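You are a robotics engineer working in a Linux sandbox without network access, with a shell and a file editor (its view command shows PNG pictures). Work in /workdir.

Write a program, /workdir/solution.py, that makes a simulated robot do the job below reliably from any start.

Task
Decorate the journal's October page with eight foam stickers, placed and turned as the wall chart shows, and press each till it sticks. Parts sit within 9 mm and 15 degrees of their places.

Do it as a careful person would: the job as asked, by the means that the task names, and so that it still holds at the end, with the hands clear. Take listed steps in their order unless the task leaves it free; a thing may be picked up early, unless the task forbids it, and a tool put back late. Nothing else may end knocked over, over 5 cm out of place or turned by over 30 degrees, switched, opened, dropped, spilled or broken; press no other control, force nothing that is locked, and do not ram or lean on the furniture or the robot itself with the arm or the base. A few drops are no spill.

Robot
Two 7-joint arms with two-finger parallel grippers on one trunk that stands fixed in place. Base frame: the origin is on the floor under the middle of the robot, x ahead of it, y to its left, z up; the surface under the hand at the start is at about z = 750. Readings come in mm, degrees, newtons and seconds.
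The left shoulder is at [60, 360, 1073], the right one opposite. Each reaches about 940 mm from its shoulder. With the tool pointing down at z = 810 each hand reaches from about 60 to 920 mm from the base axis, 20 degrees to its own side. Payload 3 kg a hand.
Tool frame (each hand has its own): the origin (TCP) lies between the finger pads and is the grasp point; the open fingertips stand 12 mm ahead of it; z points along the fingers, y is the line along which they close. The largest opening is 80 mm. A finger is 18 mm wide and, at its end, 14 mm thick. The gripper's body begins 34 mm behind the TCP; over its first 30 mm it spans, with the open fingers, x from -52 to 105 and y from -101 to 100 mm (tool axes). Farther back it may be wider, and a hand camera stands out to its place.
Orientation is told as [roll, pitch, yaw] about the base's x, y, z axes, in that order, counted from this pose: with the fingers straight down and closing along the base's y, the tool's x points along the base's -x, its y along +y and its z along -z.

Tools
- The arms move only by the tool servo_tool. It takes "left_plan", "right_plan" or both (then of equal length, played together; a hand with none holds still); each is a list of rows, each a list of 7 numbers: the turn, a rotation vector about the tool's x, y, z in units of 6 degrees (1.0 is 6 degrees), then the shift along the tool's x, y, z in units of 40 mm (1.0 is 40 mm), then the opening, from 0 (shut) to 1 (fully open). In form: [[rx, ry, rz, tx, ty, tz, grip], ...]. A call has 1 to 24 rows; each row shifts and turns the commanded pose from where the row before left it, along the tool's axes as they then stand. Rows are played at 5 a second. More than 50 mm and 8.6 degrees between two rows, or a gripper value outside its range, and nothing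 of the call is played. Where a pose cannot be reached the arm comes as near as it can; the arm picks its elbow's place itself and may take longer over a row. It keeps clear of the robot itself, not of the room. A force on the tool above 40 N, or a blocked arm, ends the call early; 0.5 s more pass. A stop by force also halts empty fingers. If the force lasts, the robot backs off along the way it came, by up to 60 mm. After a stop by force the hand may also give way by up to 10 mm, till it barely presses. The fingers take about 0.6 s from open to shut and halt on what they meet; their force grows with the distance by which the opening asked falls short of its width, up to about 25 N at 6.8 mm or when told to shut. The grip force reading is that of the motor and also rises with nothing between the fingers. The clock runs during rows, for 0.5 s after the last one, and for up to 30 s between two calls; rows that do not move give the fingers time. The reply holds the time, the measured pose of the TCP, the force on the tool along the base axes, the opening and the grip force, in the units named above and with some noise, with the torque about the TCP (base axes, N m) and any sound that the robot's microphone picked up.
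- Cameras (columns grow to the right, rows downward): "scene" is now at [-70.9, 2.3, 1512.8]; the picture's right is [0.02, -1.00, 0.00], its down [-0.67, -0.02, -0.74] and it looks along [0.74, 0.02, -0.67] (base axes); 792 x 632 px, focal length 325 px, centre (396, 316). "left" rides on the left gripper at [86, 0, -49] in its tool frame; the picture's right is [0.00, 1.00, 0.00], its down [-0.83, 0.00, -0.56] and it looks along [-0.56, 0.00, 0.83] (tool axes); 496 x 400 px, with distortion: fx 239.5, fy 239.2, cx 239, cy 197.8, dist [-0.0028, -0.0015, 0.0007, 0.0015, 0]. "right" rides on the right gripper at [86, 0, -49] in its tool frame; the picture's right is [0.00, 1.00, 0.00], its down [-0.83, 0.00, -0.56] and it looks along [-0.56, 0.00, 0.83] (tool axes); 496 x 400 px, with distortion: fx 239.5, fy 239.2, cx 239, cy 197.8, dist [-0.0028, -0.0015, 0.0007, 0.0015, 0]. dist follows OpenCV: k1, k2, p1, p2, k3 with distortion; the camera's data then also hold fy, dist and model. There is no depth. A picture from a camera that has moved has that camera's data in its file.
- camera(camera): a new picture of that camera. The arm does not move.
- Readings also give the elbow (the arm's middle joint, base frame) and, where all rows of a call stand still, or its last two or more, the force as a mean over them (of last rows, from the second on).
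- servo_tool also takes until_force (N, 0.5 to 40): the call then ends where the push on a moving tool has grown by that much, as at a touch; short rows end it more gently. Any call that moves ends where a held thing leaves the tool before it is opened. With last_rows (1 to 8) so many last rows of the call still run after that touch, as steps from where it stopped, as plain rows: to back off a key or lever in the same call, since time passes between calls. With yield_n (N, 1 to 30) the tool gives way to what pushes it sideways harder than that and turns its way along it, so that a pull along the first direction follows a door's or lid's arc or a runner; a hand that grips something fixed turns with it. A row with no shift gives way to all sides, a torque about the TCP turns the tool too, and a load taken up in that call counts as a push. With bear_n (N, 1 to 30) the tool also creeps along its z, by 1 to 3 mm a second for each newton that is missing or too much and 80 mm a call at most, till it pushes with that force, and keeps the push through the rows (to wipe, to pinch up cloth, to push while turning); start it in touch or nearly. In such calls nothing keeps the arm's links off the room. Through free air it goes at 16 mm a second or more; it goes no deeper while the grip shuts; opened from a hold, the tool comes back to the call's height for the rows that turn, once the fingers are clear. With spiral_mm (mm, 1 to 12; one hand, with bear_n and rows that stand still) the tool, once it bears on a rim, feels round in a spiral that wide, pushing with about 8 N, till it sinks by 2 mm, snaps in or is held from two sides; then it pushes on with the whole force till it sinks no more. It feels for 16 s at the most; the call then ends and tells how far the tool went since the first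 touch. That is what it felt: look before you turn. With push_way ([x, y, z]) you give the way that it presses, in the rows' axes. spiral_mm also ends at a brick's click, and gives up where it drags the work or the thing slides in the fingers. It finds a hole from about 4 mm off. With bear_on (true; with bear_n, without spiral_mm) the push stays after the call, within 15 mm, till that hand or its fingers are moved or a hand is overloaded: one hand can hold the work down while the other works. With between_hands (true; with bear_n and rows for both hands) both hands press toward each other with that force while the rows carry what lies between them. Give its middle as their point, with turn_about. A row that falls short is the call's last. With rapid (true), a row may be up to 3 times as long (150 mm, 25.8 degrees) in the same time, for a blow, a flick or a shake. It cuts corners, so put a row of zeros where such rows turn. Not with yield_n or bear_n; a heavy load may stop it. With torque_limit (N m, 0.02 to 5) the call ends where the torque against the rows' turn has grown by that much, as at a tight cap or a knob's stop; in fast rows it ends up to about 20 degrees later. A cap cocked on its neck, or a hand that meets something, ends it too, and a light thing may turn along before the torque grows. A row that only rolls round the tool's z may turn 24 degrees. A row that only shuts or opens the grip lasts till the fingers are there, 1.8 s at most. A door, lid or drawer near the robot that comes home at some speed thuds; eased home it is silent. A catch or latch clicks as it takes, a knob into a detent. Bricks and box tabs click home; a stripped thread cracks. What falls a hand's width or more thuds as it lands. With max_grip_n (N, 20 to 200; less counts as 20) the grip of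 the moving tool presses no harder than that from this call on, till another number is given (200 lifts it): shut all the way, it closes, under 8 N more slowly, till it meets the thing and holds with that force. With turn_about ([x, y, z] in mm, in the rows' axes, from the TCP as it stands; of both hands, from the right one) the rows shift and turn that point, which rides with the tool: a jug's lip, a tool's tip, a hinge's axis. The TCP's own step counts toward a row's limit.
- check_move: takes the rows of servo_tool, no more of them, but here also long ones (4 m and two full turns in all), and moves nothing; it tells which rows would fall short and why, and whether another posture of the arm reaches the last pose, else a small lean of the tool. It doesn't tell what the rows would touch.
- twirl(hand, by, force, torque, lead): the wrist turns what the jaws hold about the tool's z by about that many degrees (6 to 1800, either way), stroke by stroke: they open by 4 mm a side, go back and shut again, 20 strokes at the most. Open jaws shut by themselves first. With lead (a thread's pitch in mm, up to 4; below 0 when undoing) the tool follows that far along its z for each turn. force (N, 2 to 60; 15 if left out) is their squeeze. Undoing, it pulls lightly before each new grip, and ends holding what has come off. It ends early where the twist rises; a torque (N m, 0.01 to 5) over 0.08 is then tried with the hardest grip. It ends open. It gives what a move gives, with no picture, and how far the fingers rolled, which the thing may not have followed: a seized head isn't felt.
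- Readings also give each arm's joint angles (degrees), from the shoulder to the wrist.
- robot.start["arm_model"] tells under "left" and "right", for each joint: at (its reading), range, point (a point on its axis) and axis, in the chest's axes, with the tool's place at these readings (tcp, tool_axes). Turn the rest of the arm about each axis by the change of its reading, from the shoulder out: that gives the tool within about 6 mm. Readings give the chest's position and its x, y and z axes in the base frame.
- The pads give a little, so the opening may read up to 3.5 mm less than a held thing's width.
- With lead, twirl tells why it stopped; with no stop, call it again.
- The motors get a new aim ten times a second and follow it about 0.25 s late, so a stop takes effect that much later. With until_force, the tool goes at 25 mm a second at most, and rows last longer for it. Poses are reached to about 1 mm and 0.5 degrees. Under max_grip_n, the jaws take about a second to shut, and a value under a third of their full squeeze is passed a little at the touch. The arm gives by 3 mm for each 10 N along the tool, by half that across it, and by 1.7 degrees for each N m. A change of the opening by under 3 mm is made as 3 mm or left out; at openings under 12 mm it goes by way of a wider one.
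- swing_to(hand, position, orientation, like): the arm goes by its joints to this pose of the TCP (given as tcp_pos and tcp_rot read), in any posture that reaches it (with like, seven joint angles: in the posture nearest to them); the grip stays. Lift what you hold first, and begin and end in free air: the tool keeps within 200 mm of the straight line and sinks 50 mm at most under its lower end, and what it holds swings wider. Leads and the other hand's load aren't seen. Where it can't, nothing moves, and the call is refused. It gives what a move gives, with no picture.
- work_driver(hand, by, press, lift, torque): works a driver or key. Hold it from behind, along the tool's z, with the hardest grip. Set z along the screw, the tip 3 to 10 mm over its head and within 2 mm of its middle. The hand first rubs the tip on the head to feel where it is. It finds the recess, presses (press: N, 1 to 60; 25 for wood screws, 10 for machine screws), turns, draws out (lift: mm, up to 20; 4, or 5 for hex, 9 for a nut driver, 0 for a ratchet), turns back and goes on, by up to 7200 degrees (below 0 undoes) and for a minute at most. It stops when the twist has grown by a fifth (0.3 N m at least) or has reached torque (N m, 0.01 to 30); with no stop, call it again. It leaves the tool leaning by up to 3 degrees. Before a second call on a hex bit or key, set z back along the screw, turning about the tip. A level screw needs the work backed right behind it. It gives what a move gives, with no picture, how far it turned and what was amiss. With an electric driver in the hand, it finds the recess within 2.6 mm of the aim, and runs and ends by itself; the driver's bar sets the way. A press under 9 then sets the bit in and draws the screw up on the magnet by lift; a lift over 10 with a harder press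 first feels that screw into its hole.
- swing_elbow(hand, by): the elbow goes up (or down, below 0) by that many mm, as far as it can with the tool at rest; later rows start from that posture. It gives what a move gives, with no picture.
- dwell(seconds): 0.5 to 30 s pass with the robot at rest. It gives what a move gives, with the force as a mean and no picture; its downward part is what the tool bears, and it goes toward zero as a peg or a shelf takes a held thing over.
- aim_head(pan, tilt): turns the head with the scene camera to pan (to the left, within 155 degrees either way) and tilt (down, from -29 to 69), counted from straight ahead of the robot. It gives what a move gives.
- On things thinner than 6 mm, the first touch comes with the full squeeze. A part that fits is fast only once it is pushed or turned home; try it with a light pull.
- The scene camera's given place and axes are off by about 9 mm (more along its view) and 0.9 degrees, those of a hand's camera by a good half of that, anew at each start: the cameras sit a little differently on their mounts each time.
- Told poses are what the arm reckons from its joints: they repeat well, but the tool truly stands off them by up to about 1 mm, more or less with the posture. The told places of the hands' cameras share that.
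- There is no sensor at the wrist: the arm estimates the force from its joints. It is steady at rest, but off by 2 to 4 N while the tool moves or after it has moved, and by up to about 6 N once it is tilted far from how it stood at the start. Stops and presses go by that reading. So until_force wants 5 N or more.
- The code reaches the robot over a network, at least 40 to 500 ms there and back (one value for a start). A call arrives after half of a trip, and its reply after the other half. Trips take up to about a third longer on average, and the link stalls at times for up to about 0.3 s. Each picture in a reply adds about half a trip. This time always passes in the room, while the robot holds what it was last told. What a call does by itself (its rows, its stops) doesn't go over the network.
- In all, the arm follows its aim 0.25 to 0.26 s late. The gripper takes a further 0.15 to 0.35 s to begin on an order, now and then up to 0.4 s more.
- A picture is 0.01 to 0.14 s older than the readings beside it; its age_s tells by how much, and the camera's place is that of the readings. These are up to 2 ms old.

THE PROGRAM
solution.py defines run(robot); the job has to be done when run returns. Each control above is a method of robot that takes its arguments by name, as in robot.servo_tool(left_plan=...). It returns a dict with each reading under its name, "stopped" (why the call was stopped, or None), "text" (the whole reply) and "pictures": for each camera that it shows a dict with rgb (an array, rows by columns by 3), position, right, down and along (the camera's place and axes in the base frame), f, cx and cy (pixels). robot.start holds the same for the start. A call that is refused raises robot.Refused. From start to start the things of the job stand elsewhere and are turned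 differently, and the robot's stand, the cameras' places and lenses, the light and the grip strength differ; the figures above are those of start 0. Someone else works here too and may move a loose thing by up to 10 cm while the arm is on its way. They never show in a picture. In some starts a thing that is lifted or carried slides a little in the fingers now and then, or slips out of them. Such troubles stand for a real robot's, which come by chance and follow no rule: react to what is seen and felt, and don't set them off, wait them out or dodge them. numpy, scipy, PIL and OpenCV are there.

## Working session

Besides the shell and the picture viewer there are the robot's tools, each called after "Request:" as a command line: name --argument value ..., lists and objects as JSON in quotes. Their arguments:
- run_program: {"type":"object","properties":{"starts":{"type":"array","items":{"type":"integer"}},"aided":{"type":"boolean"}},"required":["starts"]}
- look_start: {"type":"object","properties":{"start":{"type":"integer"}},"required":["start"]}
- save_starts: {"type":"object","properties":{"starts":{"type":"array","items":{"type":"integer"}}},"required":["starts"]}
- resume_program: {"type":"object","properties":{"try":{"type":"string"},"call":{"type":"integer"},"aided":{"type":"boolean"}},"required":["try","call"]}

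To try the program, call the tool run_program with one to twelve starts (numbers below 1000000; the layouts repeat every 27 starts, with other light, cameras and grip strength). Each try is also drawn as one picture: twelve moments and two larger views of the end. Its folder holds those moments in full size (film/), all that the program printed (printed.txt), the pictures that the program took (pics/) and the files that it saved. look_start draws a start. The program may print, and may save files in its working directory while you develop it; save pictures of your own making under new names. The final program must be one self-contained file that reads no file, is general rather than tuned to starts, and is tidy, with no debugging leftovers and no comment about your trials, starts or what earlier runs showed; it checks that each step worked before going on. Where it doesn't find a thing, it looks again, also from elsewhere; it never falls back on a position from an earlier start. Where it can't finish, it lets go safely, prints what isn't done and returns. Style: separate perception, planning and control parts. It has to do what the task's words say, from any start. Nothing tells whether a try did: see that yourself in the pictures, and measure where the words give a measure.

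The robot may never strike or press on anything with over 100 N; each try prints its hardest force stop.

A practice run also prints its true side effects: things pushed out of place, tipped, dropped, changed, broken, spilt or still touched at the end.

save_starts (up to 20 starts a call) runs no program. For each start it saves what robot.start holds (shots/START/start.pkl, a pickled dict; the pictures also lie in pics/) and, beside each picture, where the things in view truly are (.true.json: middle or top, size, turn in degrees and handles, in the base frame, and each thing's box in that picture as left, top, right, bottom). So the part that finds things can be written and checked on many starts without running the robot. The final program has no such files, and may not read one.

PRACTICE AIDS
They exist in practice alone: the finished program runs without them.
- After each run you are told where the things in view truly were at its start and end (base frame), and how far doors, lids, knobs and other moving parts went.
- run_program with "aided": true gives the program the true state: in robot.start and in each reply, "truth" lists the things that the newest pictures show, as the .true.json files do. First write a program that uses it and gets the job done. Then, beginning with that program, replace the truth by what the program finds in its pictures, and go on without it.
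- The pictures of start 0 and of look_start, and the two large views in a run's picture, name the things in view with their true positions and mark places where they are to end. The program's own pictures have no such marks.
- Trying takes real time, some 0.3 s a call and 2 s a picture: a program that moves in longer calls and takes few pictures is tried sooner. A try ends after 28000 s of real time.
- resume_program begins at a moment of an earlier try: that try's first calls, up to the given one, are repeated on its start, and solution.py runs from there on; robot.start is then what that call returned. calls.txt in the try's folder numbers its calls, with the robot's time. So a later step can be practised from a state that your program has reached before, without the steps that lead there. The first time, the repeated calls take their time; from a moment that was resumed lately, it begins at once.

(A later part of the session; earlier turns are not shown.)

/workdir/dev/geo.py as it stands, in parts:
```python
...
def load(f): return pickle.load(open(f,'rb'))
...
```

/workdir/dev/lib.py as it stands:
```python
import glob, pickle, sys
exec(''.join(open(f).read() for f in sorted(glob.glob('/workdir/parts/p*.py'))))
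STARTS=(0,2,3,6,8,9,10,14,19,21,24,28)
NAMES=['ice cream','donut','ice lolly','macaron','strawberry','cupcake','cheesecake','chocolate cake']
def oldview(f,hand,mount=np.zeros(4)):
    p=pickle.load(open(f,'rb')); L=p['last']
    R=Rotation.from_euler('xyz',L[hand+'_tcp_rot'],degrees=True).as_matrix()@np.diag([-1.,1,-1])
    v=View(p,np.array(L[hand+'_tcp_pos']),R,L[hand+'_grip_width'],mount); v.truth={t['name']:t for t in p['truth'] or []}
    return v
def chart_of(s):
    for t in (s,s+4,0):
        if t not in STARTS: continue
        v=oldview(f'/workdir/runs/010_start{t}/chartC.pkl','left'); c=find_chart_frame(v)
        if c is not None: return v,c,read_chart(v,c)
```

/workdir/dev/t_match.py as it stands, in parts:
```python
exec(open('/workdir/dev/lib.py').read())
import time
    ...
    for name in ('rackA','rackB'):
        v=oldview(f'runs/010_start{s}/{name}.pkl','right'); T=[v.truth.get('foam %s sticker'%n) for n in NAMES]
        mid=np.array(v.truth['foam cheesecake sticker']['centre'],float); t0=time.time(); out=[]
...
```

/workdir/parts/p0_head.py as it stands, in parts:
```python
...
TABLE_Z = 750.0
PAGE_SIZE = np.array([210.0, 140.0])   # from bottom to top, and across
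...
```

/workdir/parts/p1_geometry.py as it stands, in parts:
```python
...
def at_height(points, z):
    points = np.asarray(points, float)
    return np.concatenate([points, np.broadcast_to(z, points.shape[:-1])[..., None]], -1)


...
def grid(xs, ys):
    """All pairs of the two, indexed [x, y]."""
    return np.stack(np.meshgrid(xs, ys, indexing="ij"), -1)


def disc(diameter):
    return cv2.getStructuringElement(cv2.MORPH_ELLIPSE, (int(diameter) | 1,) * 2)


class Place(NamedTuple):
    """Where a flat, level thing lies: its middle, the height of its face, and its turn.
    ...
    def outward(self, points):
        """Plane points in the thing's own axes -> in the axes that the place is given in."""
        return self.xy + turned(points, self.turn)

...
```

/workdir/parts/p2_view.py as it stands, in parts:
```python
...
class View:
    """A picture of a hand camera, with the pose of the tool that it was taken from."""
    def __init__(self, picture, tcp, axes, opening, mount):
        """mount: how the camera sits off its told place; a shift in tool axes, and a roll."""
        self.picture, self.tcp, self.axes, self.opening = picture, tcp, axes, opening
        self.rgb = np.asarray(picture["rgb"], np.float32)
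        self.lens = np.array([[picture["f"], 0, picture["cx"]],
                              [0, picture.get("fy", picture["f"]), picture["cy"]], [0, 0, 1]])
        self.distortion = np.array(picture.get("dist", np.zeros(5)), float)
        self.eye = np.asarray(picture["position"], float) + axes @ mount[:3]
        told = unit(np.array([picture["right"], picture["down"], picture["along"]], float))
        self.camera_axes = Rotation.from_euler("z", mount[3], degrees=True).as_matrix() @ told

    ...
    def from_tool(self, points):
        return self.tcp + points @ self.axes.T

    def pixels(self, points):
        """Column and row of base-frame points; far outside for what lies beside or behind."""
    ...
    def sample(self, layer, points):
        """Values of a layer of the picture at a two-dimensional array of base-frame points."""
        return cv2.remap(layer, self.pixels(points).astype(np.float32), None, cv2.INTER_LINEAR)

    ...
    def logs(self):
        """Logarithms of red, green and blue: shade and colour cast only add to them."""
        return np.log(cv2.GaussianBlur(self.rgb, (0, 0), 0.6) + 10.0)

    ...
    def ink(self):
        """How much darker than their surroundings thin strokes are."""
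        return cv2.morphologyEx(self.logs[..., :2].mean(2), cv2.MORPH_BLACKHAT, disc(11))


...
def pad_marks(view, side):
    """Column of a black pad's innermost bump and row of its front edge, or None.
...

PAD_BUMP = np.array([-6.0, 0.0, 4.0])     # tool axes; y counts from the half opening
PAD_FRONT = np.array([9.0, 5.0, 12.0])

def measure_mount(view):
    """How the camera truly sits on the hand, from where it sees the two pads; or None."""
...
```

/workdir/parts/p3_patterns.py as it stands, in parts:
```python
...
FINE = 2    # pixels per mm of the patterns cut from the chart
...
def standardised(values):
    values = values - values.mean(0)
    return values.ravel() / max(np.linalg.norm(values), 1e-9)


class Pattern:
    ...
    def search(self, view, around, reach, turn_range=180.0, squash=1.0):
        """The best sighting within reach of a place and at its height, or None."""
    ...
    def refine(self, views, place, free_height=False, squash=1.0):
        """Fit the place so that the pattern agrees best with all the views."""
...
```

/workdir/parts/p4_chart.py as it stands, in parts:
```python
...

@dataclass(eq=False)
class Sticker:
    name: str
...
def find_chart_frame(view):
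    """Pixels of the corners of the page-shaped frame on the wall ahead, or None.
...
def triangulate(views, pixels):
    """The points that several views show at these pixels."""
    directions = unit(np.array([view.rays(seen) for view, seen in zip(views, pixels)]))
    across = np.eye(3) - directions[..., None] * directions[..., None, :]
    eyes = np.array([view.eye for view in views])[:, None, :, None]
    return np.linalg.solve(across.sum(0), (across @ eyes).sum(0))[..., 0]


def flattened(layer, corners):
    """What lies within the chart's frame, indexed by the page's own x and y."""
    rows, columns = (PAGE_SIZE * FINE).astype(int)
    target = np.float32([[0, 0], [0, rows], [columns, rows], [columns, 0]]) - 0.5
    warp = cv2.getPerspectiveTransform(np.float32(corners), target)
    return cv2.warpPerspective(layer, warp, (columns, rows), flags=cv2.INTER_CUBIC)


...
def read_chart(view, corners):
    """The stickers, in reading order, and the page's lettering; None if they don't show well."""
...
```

```bash
cd /workdir; cat >> dev/lib.py <<'E'
np.set_printoptions(linewidth=200,suppress=True,precision=2)
def newview(f,mount=np.zeros(4)):
    p,tcp,axes,op,truth,pose=pickle.load(open(f,'rb'))
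    v=View(p,tcp,axes,op,mount); v.truth={t['name']:t for t in truth or []}; v.pose=pose; return v
E
cat > dev/t_cal.py <<'E'
exec(open('/workdir/dev/lib.py').read())
rows=[]
for s in (0,2,3,19,21):
    d=f'runs/011_start{s}/'
    v=newview(d+'chart.pkl'); c=find_chart_frame(v); st,page=read_chart(v,c)
    vs=[newview(d+n+'.pkl') for n in('wallL','wallL2','chart')]; cs=[find_chart_frame(x) for x in vs]
    print('frames',[x is not None for x in cs],[triangulate([vs[0],vs[i]],[cs[0],cs[i]]).mean(0) for i in (1,2) if cs[i] is not None and cs[0] is not None])
    for H in 'LR':
        wall=newview(d+'wall%s.pkl'%H); m0=measure_mount(wall); obs=[]; init={}
        for i in range(6):
            v=newview(d+f'cal{H}{i}.pkl',m0)
            if H=='R':
                for j,(k,n) in enumerate(zip(st,NAMES)):
                    t=v.truth.get('foam %s sticker'%n)
                    if not t: continue
                    r=k.pattern.search(v,Place(*t['centre'][:2],782.2,t['yaw']+90),15,30)
                    if r and r.score>0.8: obs.append((v,j,v.pixels(np.r_[r.place.xy,782.2]))); init[j]=r.place.xy
            else:
                r=page.search(v,Place(620,230,757.2,0),150,20)
                if r:
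                    for j,q in enumerate([(30,25),(30,-10),(-30,-5),(-10,30)]):
                        xy=r.place.outward(q); obs.append((v,j,v.pixels(np.r_[xy,757.2]))); init[j]=xy
                print('   page',i,r and (round(r.score,2),np.round(r.place,1)))
        z=782.2 if H=='R' else 757.2; ids=sorted(init)
        def full(v,m):
            w=View.__new__(View); w.__dict__.update({k:v.__dict__[k] for k in('lens','distortion','tcp','axes','opening')})
            w.eye=np.asarray(v.picture['position'])+v.axes@m[:3]
            w.camera_axes=Rotation.from_rotvec(m[3:6],degrees=True).as_matrix()@np.array([v.picture[k] for k in('right','down','along')]); return w
        def res(x): return np.concatenate([full(v,x[:6]).pixels(np.r_[x[6:].reshape(-1,2)[ids.index(j)],z])-p for v,j,p in obs])
        sol=least_squares(res,np.r_[np.zeros(6),np.ravel([init[j] for j in ids])]); m=sol.x[:6]
        w=full(wall,m); err=[]
        for side in(-1,1):
            pts=(np.array([PAD_BUMP,PAD_FRONT])+[0,wall.opening/2,0])*[1,side,1]
            err+=list(np.array(pad_marks(wall,side))-np.diag(w.pixels(wall.from_tool(pts))))
        print(s,H,'n',len(obs),'rms %.2f'%sol.fun.std(),'mount',m,'pads',m0,'px err',np.array(err))
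        rows.append((wall.picture,wall.tcp,wall.axes,wall.opening,m,{side:pad_marks(wall,side) for side in(-1,1)}))
pickle.dump(rows,open('view/cal.pkl','wb'))
E
python dev/t_cal.py | grep -v "^   page [1-4]"
```

```text
frames [True, True, True] [array([1064.15,  263.96, 1006.66]), array([1063.07,  264.1 , 1005.17])]
   page 0 (0.88, array([596.4, 229.7, 757.2,   0.5]))
   page 5 (0.9, array([599.3, 229.2, 757.2,   1.2]))
0 L n 24 rms 0.20 mount [-0.13  6.29  0.44  0.23  1.33 -2.04] pads [ 7.86  0.49 -1.11 -0.03] px err [ 9.44  7.02 -1.08 13.46]
0 R n 41 rms 0.27 mount [ 3.44 -0.4   4.61 -0.25  0.17 -0.64] pads [ 8.69 -0.41  3.86 -0.53] px err [ 2.84  5.04 -5.13  5.33]
frames [True, True, True] [array([1068.22,  160.68, 1007.28]), array([1062.94,  162.61, 1005.2 ])]
   page 0 (0.87, array([596.8, 130.7, 757.2,   0.6]))
   page 5 (0.92, array([598.3, 130.4, 757.2,   1.1]))
2 L n 24 rms 0.16 mount [ 1.58  8.96 -0.7   0.13  0.65 -0.28] pads [ 9.16  5.9  -1.78  0.81] px err [ 7.31  8.37 -1.85 11.71]
2 R n 42 rms 0.27 mount [-2.51 -2.3   0.28  0.76 -0.37  0.09] pads [-0.37 -0.42 -0.8  -0.2 ] px err [-0.82  5.11 -4.04  4.43]
frames [True, True, True] [array([1053.2 ,  158.79, 1013.43]), array([1050.43,  160.17, 1012.14])]
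   page 0 (0.77, array([599.2, 128.3, 757.2,   0.3]))
   page 5 None
3 L n 20 rms 0.26 mount [ 16.47   1.38 -36.38  -0.46  -0.66   0.  ] pads [4.43 3.51 8.69 0.24] px err [-37.73  57.86  30.93  59.41]
3 R n 43 rms 0.23 mount [-0.69  1.96 -5.78 -0.44 -0.08  0.44] pads [ 3.47  1.09 -5.59  0.59] px err [ 4.63  4.82 -0.1   5.44]
frames [True, True, True] [array([1063.92,  215.23, 1012.62]), array([1065.03,  214.57, 1013.13])]
   page 0 (0.82, array([600.3, 178.3, 757.2,   0.4]))
   page 5 (0.69, array([601.8, 178.2, 757.2,   1.7]))
19 L n 24 rms 0.26 mount [ 2.61 -0.37  2.59  0.32  0.06  0.08] pads [ 6.96 -2.49  1.24  0.32] px err [7.71 5.07 0.98 5.92]
19 R n 42 rms 0.22 mount [ 4.55  0.86 -2.81  0.12 -0.24 -0.36] pads [ 7.21  2.57 -3.07 -0.31] px err [-1.39  3.85 -4.43  4.36]
frames [True, True, True] [array([1063.71,  315.62, 1014.38]), array([1068.29,  317.55, 1016.15])]
   page 0 (0.84, array([601.7, 279.4, 757.2,   0.3]))
   page 5 (0.68, array([602.5, 278.1, 757.2,   1.6]))
21 L n 24 rms 0.25 mount [ 1.26 -0.43  1.98  0.18  0.14  0.86] pads [ 5.41 -1.98  0.68  0.61] px err [6.99 5.45 0.19 4.17]
21 R n 43 rms 0.37 mount [-2.32  1.35 -0.18 -0.56  0.06 -0.75] pads [ 3.24  1.5  -1.11 -0.46] px err [ 3.38  4.   -5.52  5.19]
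```

```bash
cd /workdir; python - <<'E'
s=open('parts/p2_view.py').read()
s=s.replace("PAD_BUMP = np.array([-6.0, 0.0, 4.0])","PAD_BUMP = np.array([-6.0, -1.2, 4.0])").replace("[9.0, 5.0, 12.0]","[9.0, 5.0, 9.7]")
open('parts/p2_view.py','w').write(s)
E
cat > dev/t_cal2.py <<'E'
exec(open('/workdir/dev/lib.py').read())
ims=[]
for s in (0,2,3,19,21):
    d=f'runs/011_start{s}/'
    v=newview(d+'chart.pkl'); c=find_chart_frame(v); st,page=read_chart(v,c); page.least_score=0
    m=measure_mount(newview(d+'wallL.pkl')); print(s,'L',m,measure_mount(newview(d+'wallL2.pkl')))
    out=[]
    for i in range(6):
        v=newview(d+f'calL{i}.pkl',m); r=page.search(v,Place(620,230,757.2,0),150,20)
        h=page.refine([v],r.place,True)
        out.append('%.2f %.1f %.1f %.1f z%.1f'%(r.score,r.place.x,r.place.y,r.place.turn,h.place.z))
        if i in(0,5) and s in (3,19):
            P=at_height(r.place.outward((grid(np.arange(420),np.arange(280))-page.middle)/FINE),757.2)
            a=v.sample(v.ink,P); b=page.sheet[...,0]
            ims.append(np.clip(np.dstack([a/np.percentile(a[page.mask>0],97),b/np.percentile(b[page.mask>0],97),0.3*page.mask])*255,0,255).astype(np.uint8)[::-1,::-1][90:320])
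    print('  ',' | '.join(out))
    m=measure_mount(newview(d+'wallR.pkl')); E=[]
    for i in range(6):
        v=newview(d+f'calR{i}.pkl',m); e=[]
        for j,(k,n) in enumerate(zip(st,NAMES)):
            t=v.truth.get('foam %s sticker'%n); r=t and k.pattern.search(v,Place(*t['centre'][:2],782.2,t['yaw']+90),15,30)
            e.append(np.r_[r.place.xy-t['centre'][:2],k.pattern.refine([v],r.place,True).place.z] if r and r.score>.8 else [np.nan]*3)
        E.append(e)
    E=np.array(E); off=np.nanmean(E[:4,:,:2],0); print('   R',m,'mean',np.nanmean(off,0),'per view',*[np.nanmean(E[i,:,:2]-off,0) for i in range(6)],'choc',*(E[4:,7,:2]-off[7]))
    print('   single-view z',np.nanmedian(E[...,2],1),E[4:,7,2])
cv2.imwrite('view/a.png',cv2.resize(np.hstack(ims),None,fx=1.6,fy=1.6))
E
python dev/t_cal2.py 2>&1 | grep -v Warn
```

```text
0 L [ 3.68  0.45 -0.3  -0.03] [ 3.69  0.24 -0.36 -0.06]
   0.91 599.9 229.7 0.4 z763.1 | 0.90 603.3 226.0 0.1 z759.8 | 0.90 599.2 230.0 0.4 z758.9 | 0.91 603.6 234.9 0.6 z760.6 | 0.88 608.1 231.7 0.4 z763.6 | 0.93 602.5 229.5 0.9 z758.8
   R [ 4.34 -0.42  4.44 -0.5 ] mean [-0.2   0.16] per view [0.48 0.79] [ 0.4  -0.17] [-0.57  0.29] [-0.31 -0.91] [-0.14 -0.32] [0.72 1.02] choc [ 0.03 -0.36] [0.43 0.36]
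   single-view z [784.64 786.06 784.82 784.33 786.58 784.77] [789.63 786.42]
2 L [ 4.94  5.77 -0.92  0.77] [ 4.84  5.59 -1.25  0.78]
   0.92 600.2 130.6 0.4 z762.6 | 0.93 603.0 127.6 0.3 z760.4 | 0.93 599.6 130.8 0.3 z759.1 | 0.92 603.0 134.9 0.5 z761.1 | 0.91 607.2 132.5 0.4 z762.9 | 0.95 601.4 130.6 0.7 z758.3
   R [-4.26 -0.41  0.01 -0.19] mean [0.61 0.14] per view [-2.22  0.24] [0.04 1.86] [ 0.25 -2.19] [1.93 0.09] [ 0.79 -1.42] [-0.39 -0.07] choc [ 1.   -1.54] [-0.21  0.04]
   single-view z [780.45 782.71 781.16 783.5  782.98 782.1 ] [785.   782.58]
3 L [0.25 3.45 9.12 0.23] [0.07 3.18 9.2  0.28]
   0.83 602.7 128.3 0.1 z765.4 | 0.86 606.0 126.5 -0.0 z763.6 | 0.87 602.9 128.2 -0.3 z762.4 | 0.85 605.1 132.5 0.1 z764.1 | 0.83 609.2 131.1 0.1 z765.2 | 0.53 606.3 128.0 1.3 z761.9
   R [-0.52  1.07 -4.6   0.56] mean [0.05 0.69] per view [ 1.55 -1.22] [-1.01 -1.69] [1.32 1.82] [-1.85  1.09] [-0.61  0.55] [ 0.22 -1.17] choc [-0.24  0.94] [ 0.1  -1.29]
   single-view z [779.36 779.77 776.47 777.39 781.95 782.74] [782.66 782.78]
19 L [ 2.79 -2.41  1.96  0.3 ] [ 2.62 -2.24  1.85  0.28]
   0.88 603.7 178.5 0.3 z763.9 | 0.88 606.4 178.3 0.3 z762.4 | 0.90 603.9 178.5 0.1 z761.8 | 0.85 603.4 182.1 0.4 z763.5 | 0.87 606.5 182.6 0.2 z763.6 | 0.76 605.1 178.6 1.3 z761.0
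   R [ 3.03  2.49 -2.22 -0.3 ] mean [ 0.06 -0.37] per view [0.55 0.5 ] [ 0.42 -0.41] [-0.5   0.39] [-0.47 -0.48] [-0.57 -1.72] [0.14 0.57] choc [-0.33 -1.53] [0.2  0.65]
   single-view z [783.3  782.71 782.81 782.79 783.87 782.21] [784.69 783.4 ]
21 L [ 1.32 -1.88  1.42  0.58] [ 1.42 -1.78  1.64  0.57]
   0.89 605.1 279.5 0.2 z764.6 | 0.88 606.2 279.1 0.2 z764.0 | 0.89 605.3 279.4 0.1 z763.3 | 0.87 605.3 280.8 0.3 z764.3 | 0.87 606.6 280.6 0.1 z764.7 | 0.74 605.9 278.6 1.4 z761.9
   R [-0.81  1.43 -0.29 -0.44] mean [0.63 0.06] per view [ 1.5  -0.28] [ 0.31 -0.93] [-0.19  1.42] [-1.62 -0.21] [-0.79  0.02] [0.76 1.21] choc [-0.23  0.25] [0.88 0.55]
   single-view z [781.68 782.47 776.75 777.48 782.17 784.55] [786.43 784.55]
```

View /workdir/view/a.png

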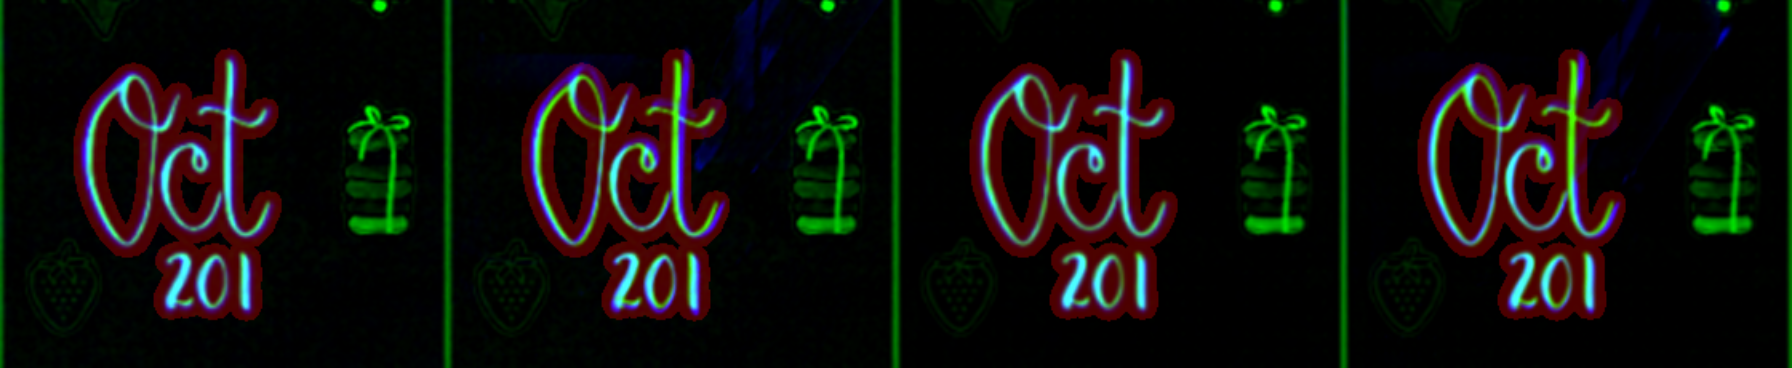

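```bash
cd /workdir; cat > dev/t_cal3.py <<'E'
exec(open('/workdir/dev/lib.py').read())
def full(v,m):
    w=View.__new__(View); w.__dict__.update({k:v.__dict__[k] for k in('lens','distortion','tcp','axes','opening')})
    w.eye=np.asarray(v.picture['position'])+v.axes@m[:3]
    w.camera_axes=Rotation.from_rotvec(m[3:6],degrees=True).as_matrix()@np.array([v.picture[k] for k in('right','down','along')]); return w
for s in (0,2,3,19,21):
    d=f'runs/011_start{s}/'
    m0=measure_mount(newview(d+'wallL.pkl'))
    vs=[newview(d+n+'.pkl',m0) for n in('wallL','wallL2','chart')]; cs=[find_chart_frame(x) for x in vs]
    C=triangulate(vs,cs); print(s,'chart',C.mean(0),np.linalg.norm(C-np.roll(C,-1,0),axis=1),'x of corners',C[:,0])
    st,page=read_chart(vs[2],cs[2]); page.least_score=0; obs=[]
    Q=np.array([(30,35),(30,-10),(-30,-5),(-10,40.)])
    for i in range(6):
        v=newview(d+f'calL{i}.pkl',m0); r=page.search(v,Place(620,230,757.2,0),150,20); r=page.refine([v],r.place,True)
        pts=page.points[::2]; vals=page.values[::2]
        W=lambda a,p: at_height(r.place.outward(p+a[:2]+p@a[2:].reshape(2,2)/40),r.place.z)
        ok=v.sample(v.free,W(np.zeros(6),pts)[None])[0]>.99; ink=cv2.GaussianBlur(v.ink,(0,0),1)
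        f=lambda a: standardised(ndimage.map_coordinates(ink,v.pixels(W(a,pts[ok])).T[::-1],order=1))-standardised(vals[ok])
        a=least_squares(f,np.zeros(6),diff_step=None,x_scale=1).x
        obs+= [(v,q,p) for q,p in zip(Q,v.pixels(W(a,Q)))]
    def res(x):
        P=Place(x[6],x[7],757.2,x[8])
        return np.concatenate([full(v,x[:6]).pixels(np.r_[P.outward(q*x[9:11]),757.2])-p for v,q,p in obs]+[x[3:6]*0.1])
    sol=least_squares(res,np.r_[m0[:3],0,0,0,605,r.place.y,0,1,1]); x=sol.x
    w=full(vs[0],x[:6]); err=[]
    for side in(-1,1):
        pts=(np.array([PAD_BUMP,PAD_FRONT])+[0,vs[0].opening/2,0])*[1,side,1]
        err+=list(np.array(pad_marks(vs[0],side))-np.diag(w.pixels(vs[0].from_tool(pts))))
    print('   rms %.2f'%sol.fun.std(),'mount',x[:6],'pads',m0,'page',x[6:9],'scale',np.round(x[9:]*100-100,2),'px',np.array(err))
E
python dev/t_cal3.py
```

```text
0 chart [1061.63  264.47 1003.53] [280.93 186.2  280.31 188.91] x of corners [1063.32 1061.49 1059.13 1062.56]
   rms 0.12 mount [ 0.55  2.68  1.74  0.43  0.41 -0.68] pads [ 3.68  0.45 -0.3  -0.03] page [603.94 230.41  -0.68] scale [0.26 1.33] px [ 5.43  1.56 -0.63  3.64]
2 chart [1064.09  165.87 1004.32] [282.26 187.86 281.71 189.92] x of corners [1066.34 1061.84 1064.31 1063.87]
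   rms 0.08 mount [ 2.53  8.09 -0.27  0.32  0.4   0.26] pads [ 4.94  5.77 -0.92  0.77] page [603.59 131.12  -0.44] scale [0.82 1.75] px [4.28 3.17 1.43 4.61]
3 chart [1061.39  162.   1008.42] [280.99 186.85 279.12 188.98] x of corners [1063.84 1059.87 1058.49 1063.37]
   rms 0.24 mount [-4.75  2.59 12.37 -0.02 -0.34 -0.17] pads [0.25 3.45 9.12 0.23] page [606.06 129.36  -0.67] scale [0.51 1.45] px [ 5.79 -1.32 -8.4   1.19]
19 chart [1064.26  212.54 1009.37] [281.84 189.47 279.85 188.03] x of corners [1064.21 1066.18 1063.21 1063.44]
   rms 0.12 mount [-1.02 -2.36  3.89 -0.22 -0.37  0.28] pads [ 2.79 -2.41  1.96  0.3 ] page [605.27 180.29   0.01] scale [0.46 1.52] px [ 5.86  0.61 -2.45  1.21]
21 chart [1064.9   313.76 1011.53] [280.63 189.82 280.43 187.26] x of corners [1065.32 1064.07 1066.07 1064.13]
   rms 0.11 mount [-3.82 -1.36  3.42 -0.61  0.02  0.34] pads [ 1.32 -1.88  1.42  0.58] page [605.84 279.87  -0.49] scale [0.6  1.52] px [ 6.08  1.06 -5.01  1.9 ]
```

```bash
cd /workdir; python - <<'E'
s=open('parts/p4_chart.py').read()
s=s.replace("""    target = np.float32([[0, 0], [0, rows], [columns, rows], [columns, 0]]) - 0.5
""","""    low, high = -FRAME_MARGIN * FINE - 0.5, (PAGE_SIZE + FRAME_MARGIN) * FINE - 0.5
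    target = np.float32([[low, low], [low, high[0]], [high[1], high[0]], [high[1], low]])
""").replace('''@dataclass(eq=False)
class Sticker:''','''FRAME_MARGIN = 1.0    # from the page's edge to the middle of the line drawn around it


@dataclass(eq=False)
class Sticker:''')
open('parts/p4_chart.py','w').write(s)
s=open('parts/p2_view.py').read()
s=s.replace("""        return cv2.morphologyEx(self.logs[..., :2].mean(2), cv2.MORPH_BLACKHAT, disc(11))""","""        ink = cv2.morphologyEx(self.logs[..., :2].mean(2), cv2.MORPH_BLACKHAT, disc(11))
        return cv2.GaussianBlur(ink, (0, 0), 0.7)""")
open('parts/p2_view.py','w').write(s)
E
cat > parts/p5_desk.py <<'E'


# ---------------------------------------------------------------------------------------------
# Perception: the desk
# ---------------------------------------------------------------------------------------------

def stereo_points(views):
    """Points of the scene that the first view and its close neighbours agree upon."""
    def detail(view):
        surroundings = cv2.GaussianBlur(view.colour, (0, 0), 4.0)
        return view.colour - surroundings * np.float32([0.5, 0.5, 0.8])

    main, others = views[0], views[1:]
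    size = main.rgb.shape[1::-1]
    reference, layers = detail(main), [np.dstack([detail(view), view.free]) for view in others]
    anchors = np.float32(size) * np.float32([[0.2, 0.2], [0.8, 0.2], [0.8, 0.7], [0.2, 0.7]])
    levels = main.eye[2] - 1 / np.linspace(1 / (main.eye[2] - TABLE_Z + 30), 1 / 150.0, 80)
    costs = []
    for z in levels:
        on_level, misfits = at_height(main.on_level(anchors, z), z), []
        for view, layer in zip(others, layers):
            warp = cv2.getPerspectiveTransform(np.float32(view.pixels(on_level)), anchors)
            warped = cv2.warpPerspective(layer, warp, size)
            misfit = np.minimum(np.abs(warped[..., :3] - reference).sum(2), 0.4)
            misfits.append(cv2.GaussianBlur(np.where(warped[..., 3] > 0.99, misfit, 0.4), (0, 0), 2))
        costs.append(np.sort(misfits, 0)[:3].mean(0))
    costs = np.array(costs)
    best = costs.argmin(0)
    elsewhere = np.abs(np.arange(len(levels))[:, None, None] - best) > 3
    sure = costs.min(0) < 0.75 * np.where(elsewhere, costs, np.inf).min(0)
    sure &= (main.free > 0) & (ndimage.median_filter(best, 5) == best)
    rows, columns = np.nonzero(cv2.morphologyEx(np.uint8(sure), cv2.MORPH_OPEN, disc(3)))
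    heights = levels[best[rows, columns]]
    return at_height(main.on_level(np.c_[columns, rows], heights[:, None]), heights)
E
cat > dev/t_stereo.py <<'E'
exec(open('/workdir/dev/lib.py').read())
import time
ims=[]
for s in (0,3,19,21):
    d=f'runs/011_start{s}/'; im=np.full((400,900,3),255,np.uint8); pts=[]
    for H in 'LR':
        m=measure_mount(newview(d+f'wall{H}.pkl')); vs=[newview(d+f'scan{H}{i}.pkl',m) for i in range(5)]
        t0=time.time(); pts.append(stereo_points(vs)); print(s,H,len(pts[-1]),(pts[-1][:,2]>790).sum(),'%.1fs'%(time.time()-t0))
    P=np.concatenate(pts); P=P[np.argsort(P[:,2])]; P=P[P[:,2]>768]
    col=cv2.applyColorMap(np.clip((P[:,2]-750)*1.4,0,255).astype(np.uint8)[:,None],cv2.COLORMAP_JET)[:,0]
    r=(900-P[:,0]).astype(int); c=(480-P[:,1]).astype(int); ok=(r>=0)&(r<400)&(c>=0)&(c<900); im[r[ok],c[ok]]=col[ok]
    dy={0:0,3:-100,19:-50,21:50}[s]
    for x,y,z in [(655,103,903),(673,137,884),(705,150,896),(731,127,883),(726,83,884),(693,65,896),(667,77,896)]:
        cv2.circle(im,(480-y-dy,900-x),8,(0,0,0),1)
        n=P[np.hypot(P[:,0]-x,P[:,1]-y-dy)<10]; print('  %d'%(n[:,2].max()-z) if len(n) else '  none',end='')
    print(); cv2.rectangle(im,(480-300-dy,900-710),(480-160-dy,400-1),(0,0,0),1); ims.append(im)
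cv2.imwrite('view/a.png',np.vstack([np.hstack(ims[:2]),np.hstack(ims[2:])]))
E
python dev/t_stereo.py
```

```text
0 L 54220 3080 3.4s
0 R 62635 10854 3.6s
  0  -2  0  1  0  0  -6
3 L 39178 2179 3.7s
3 R 43366 8422 3.7s
  4  3  1  4  1  0  -34
19 L 88858 3928 3.7s
19 R 41744 8320 3.7s
  0  2  2  3  2  4  -32
21 L 47900 3242 3.6s
21 R 58855 8912 3.4s
  4  1  3  5  7  6  1
```

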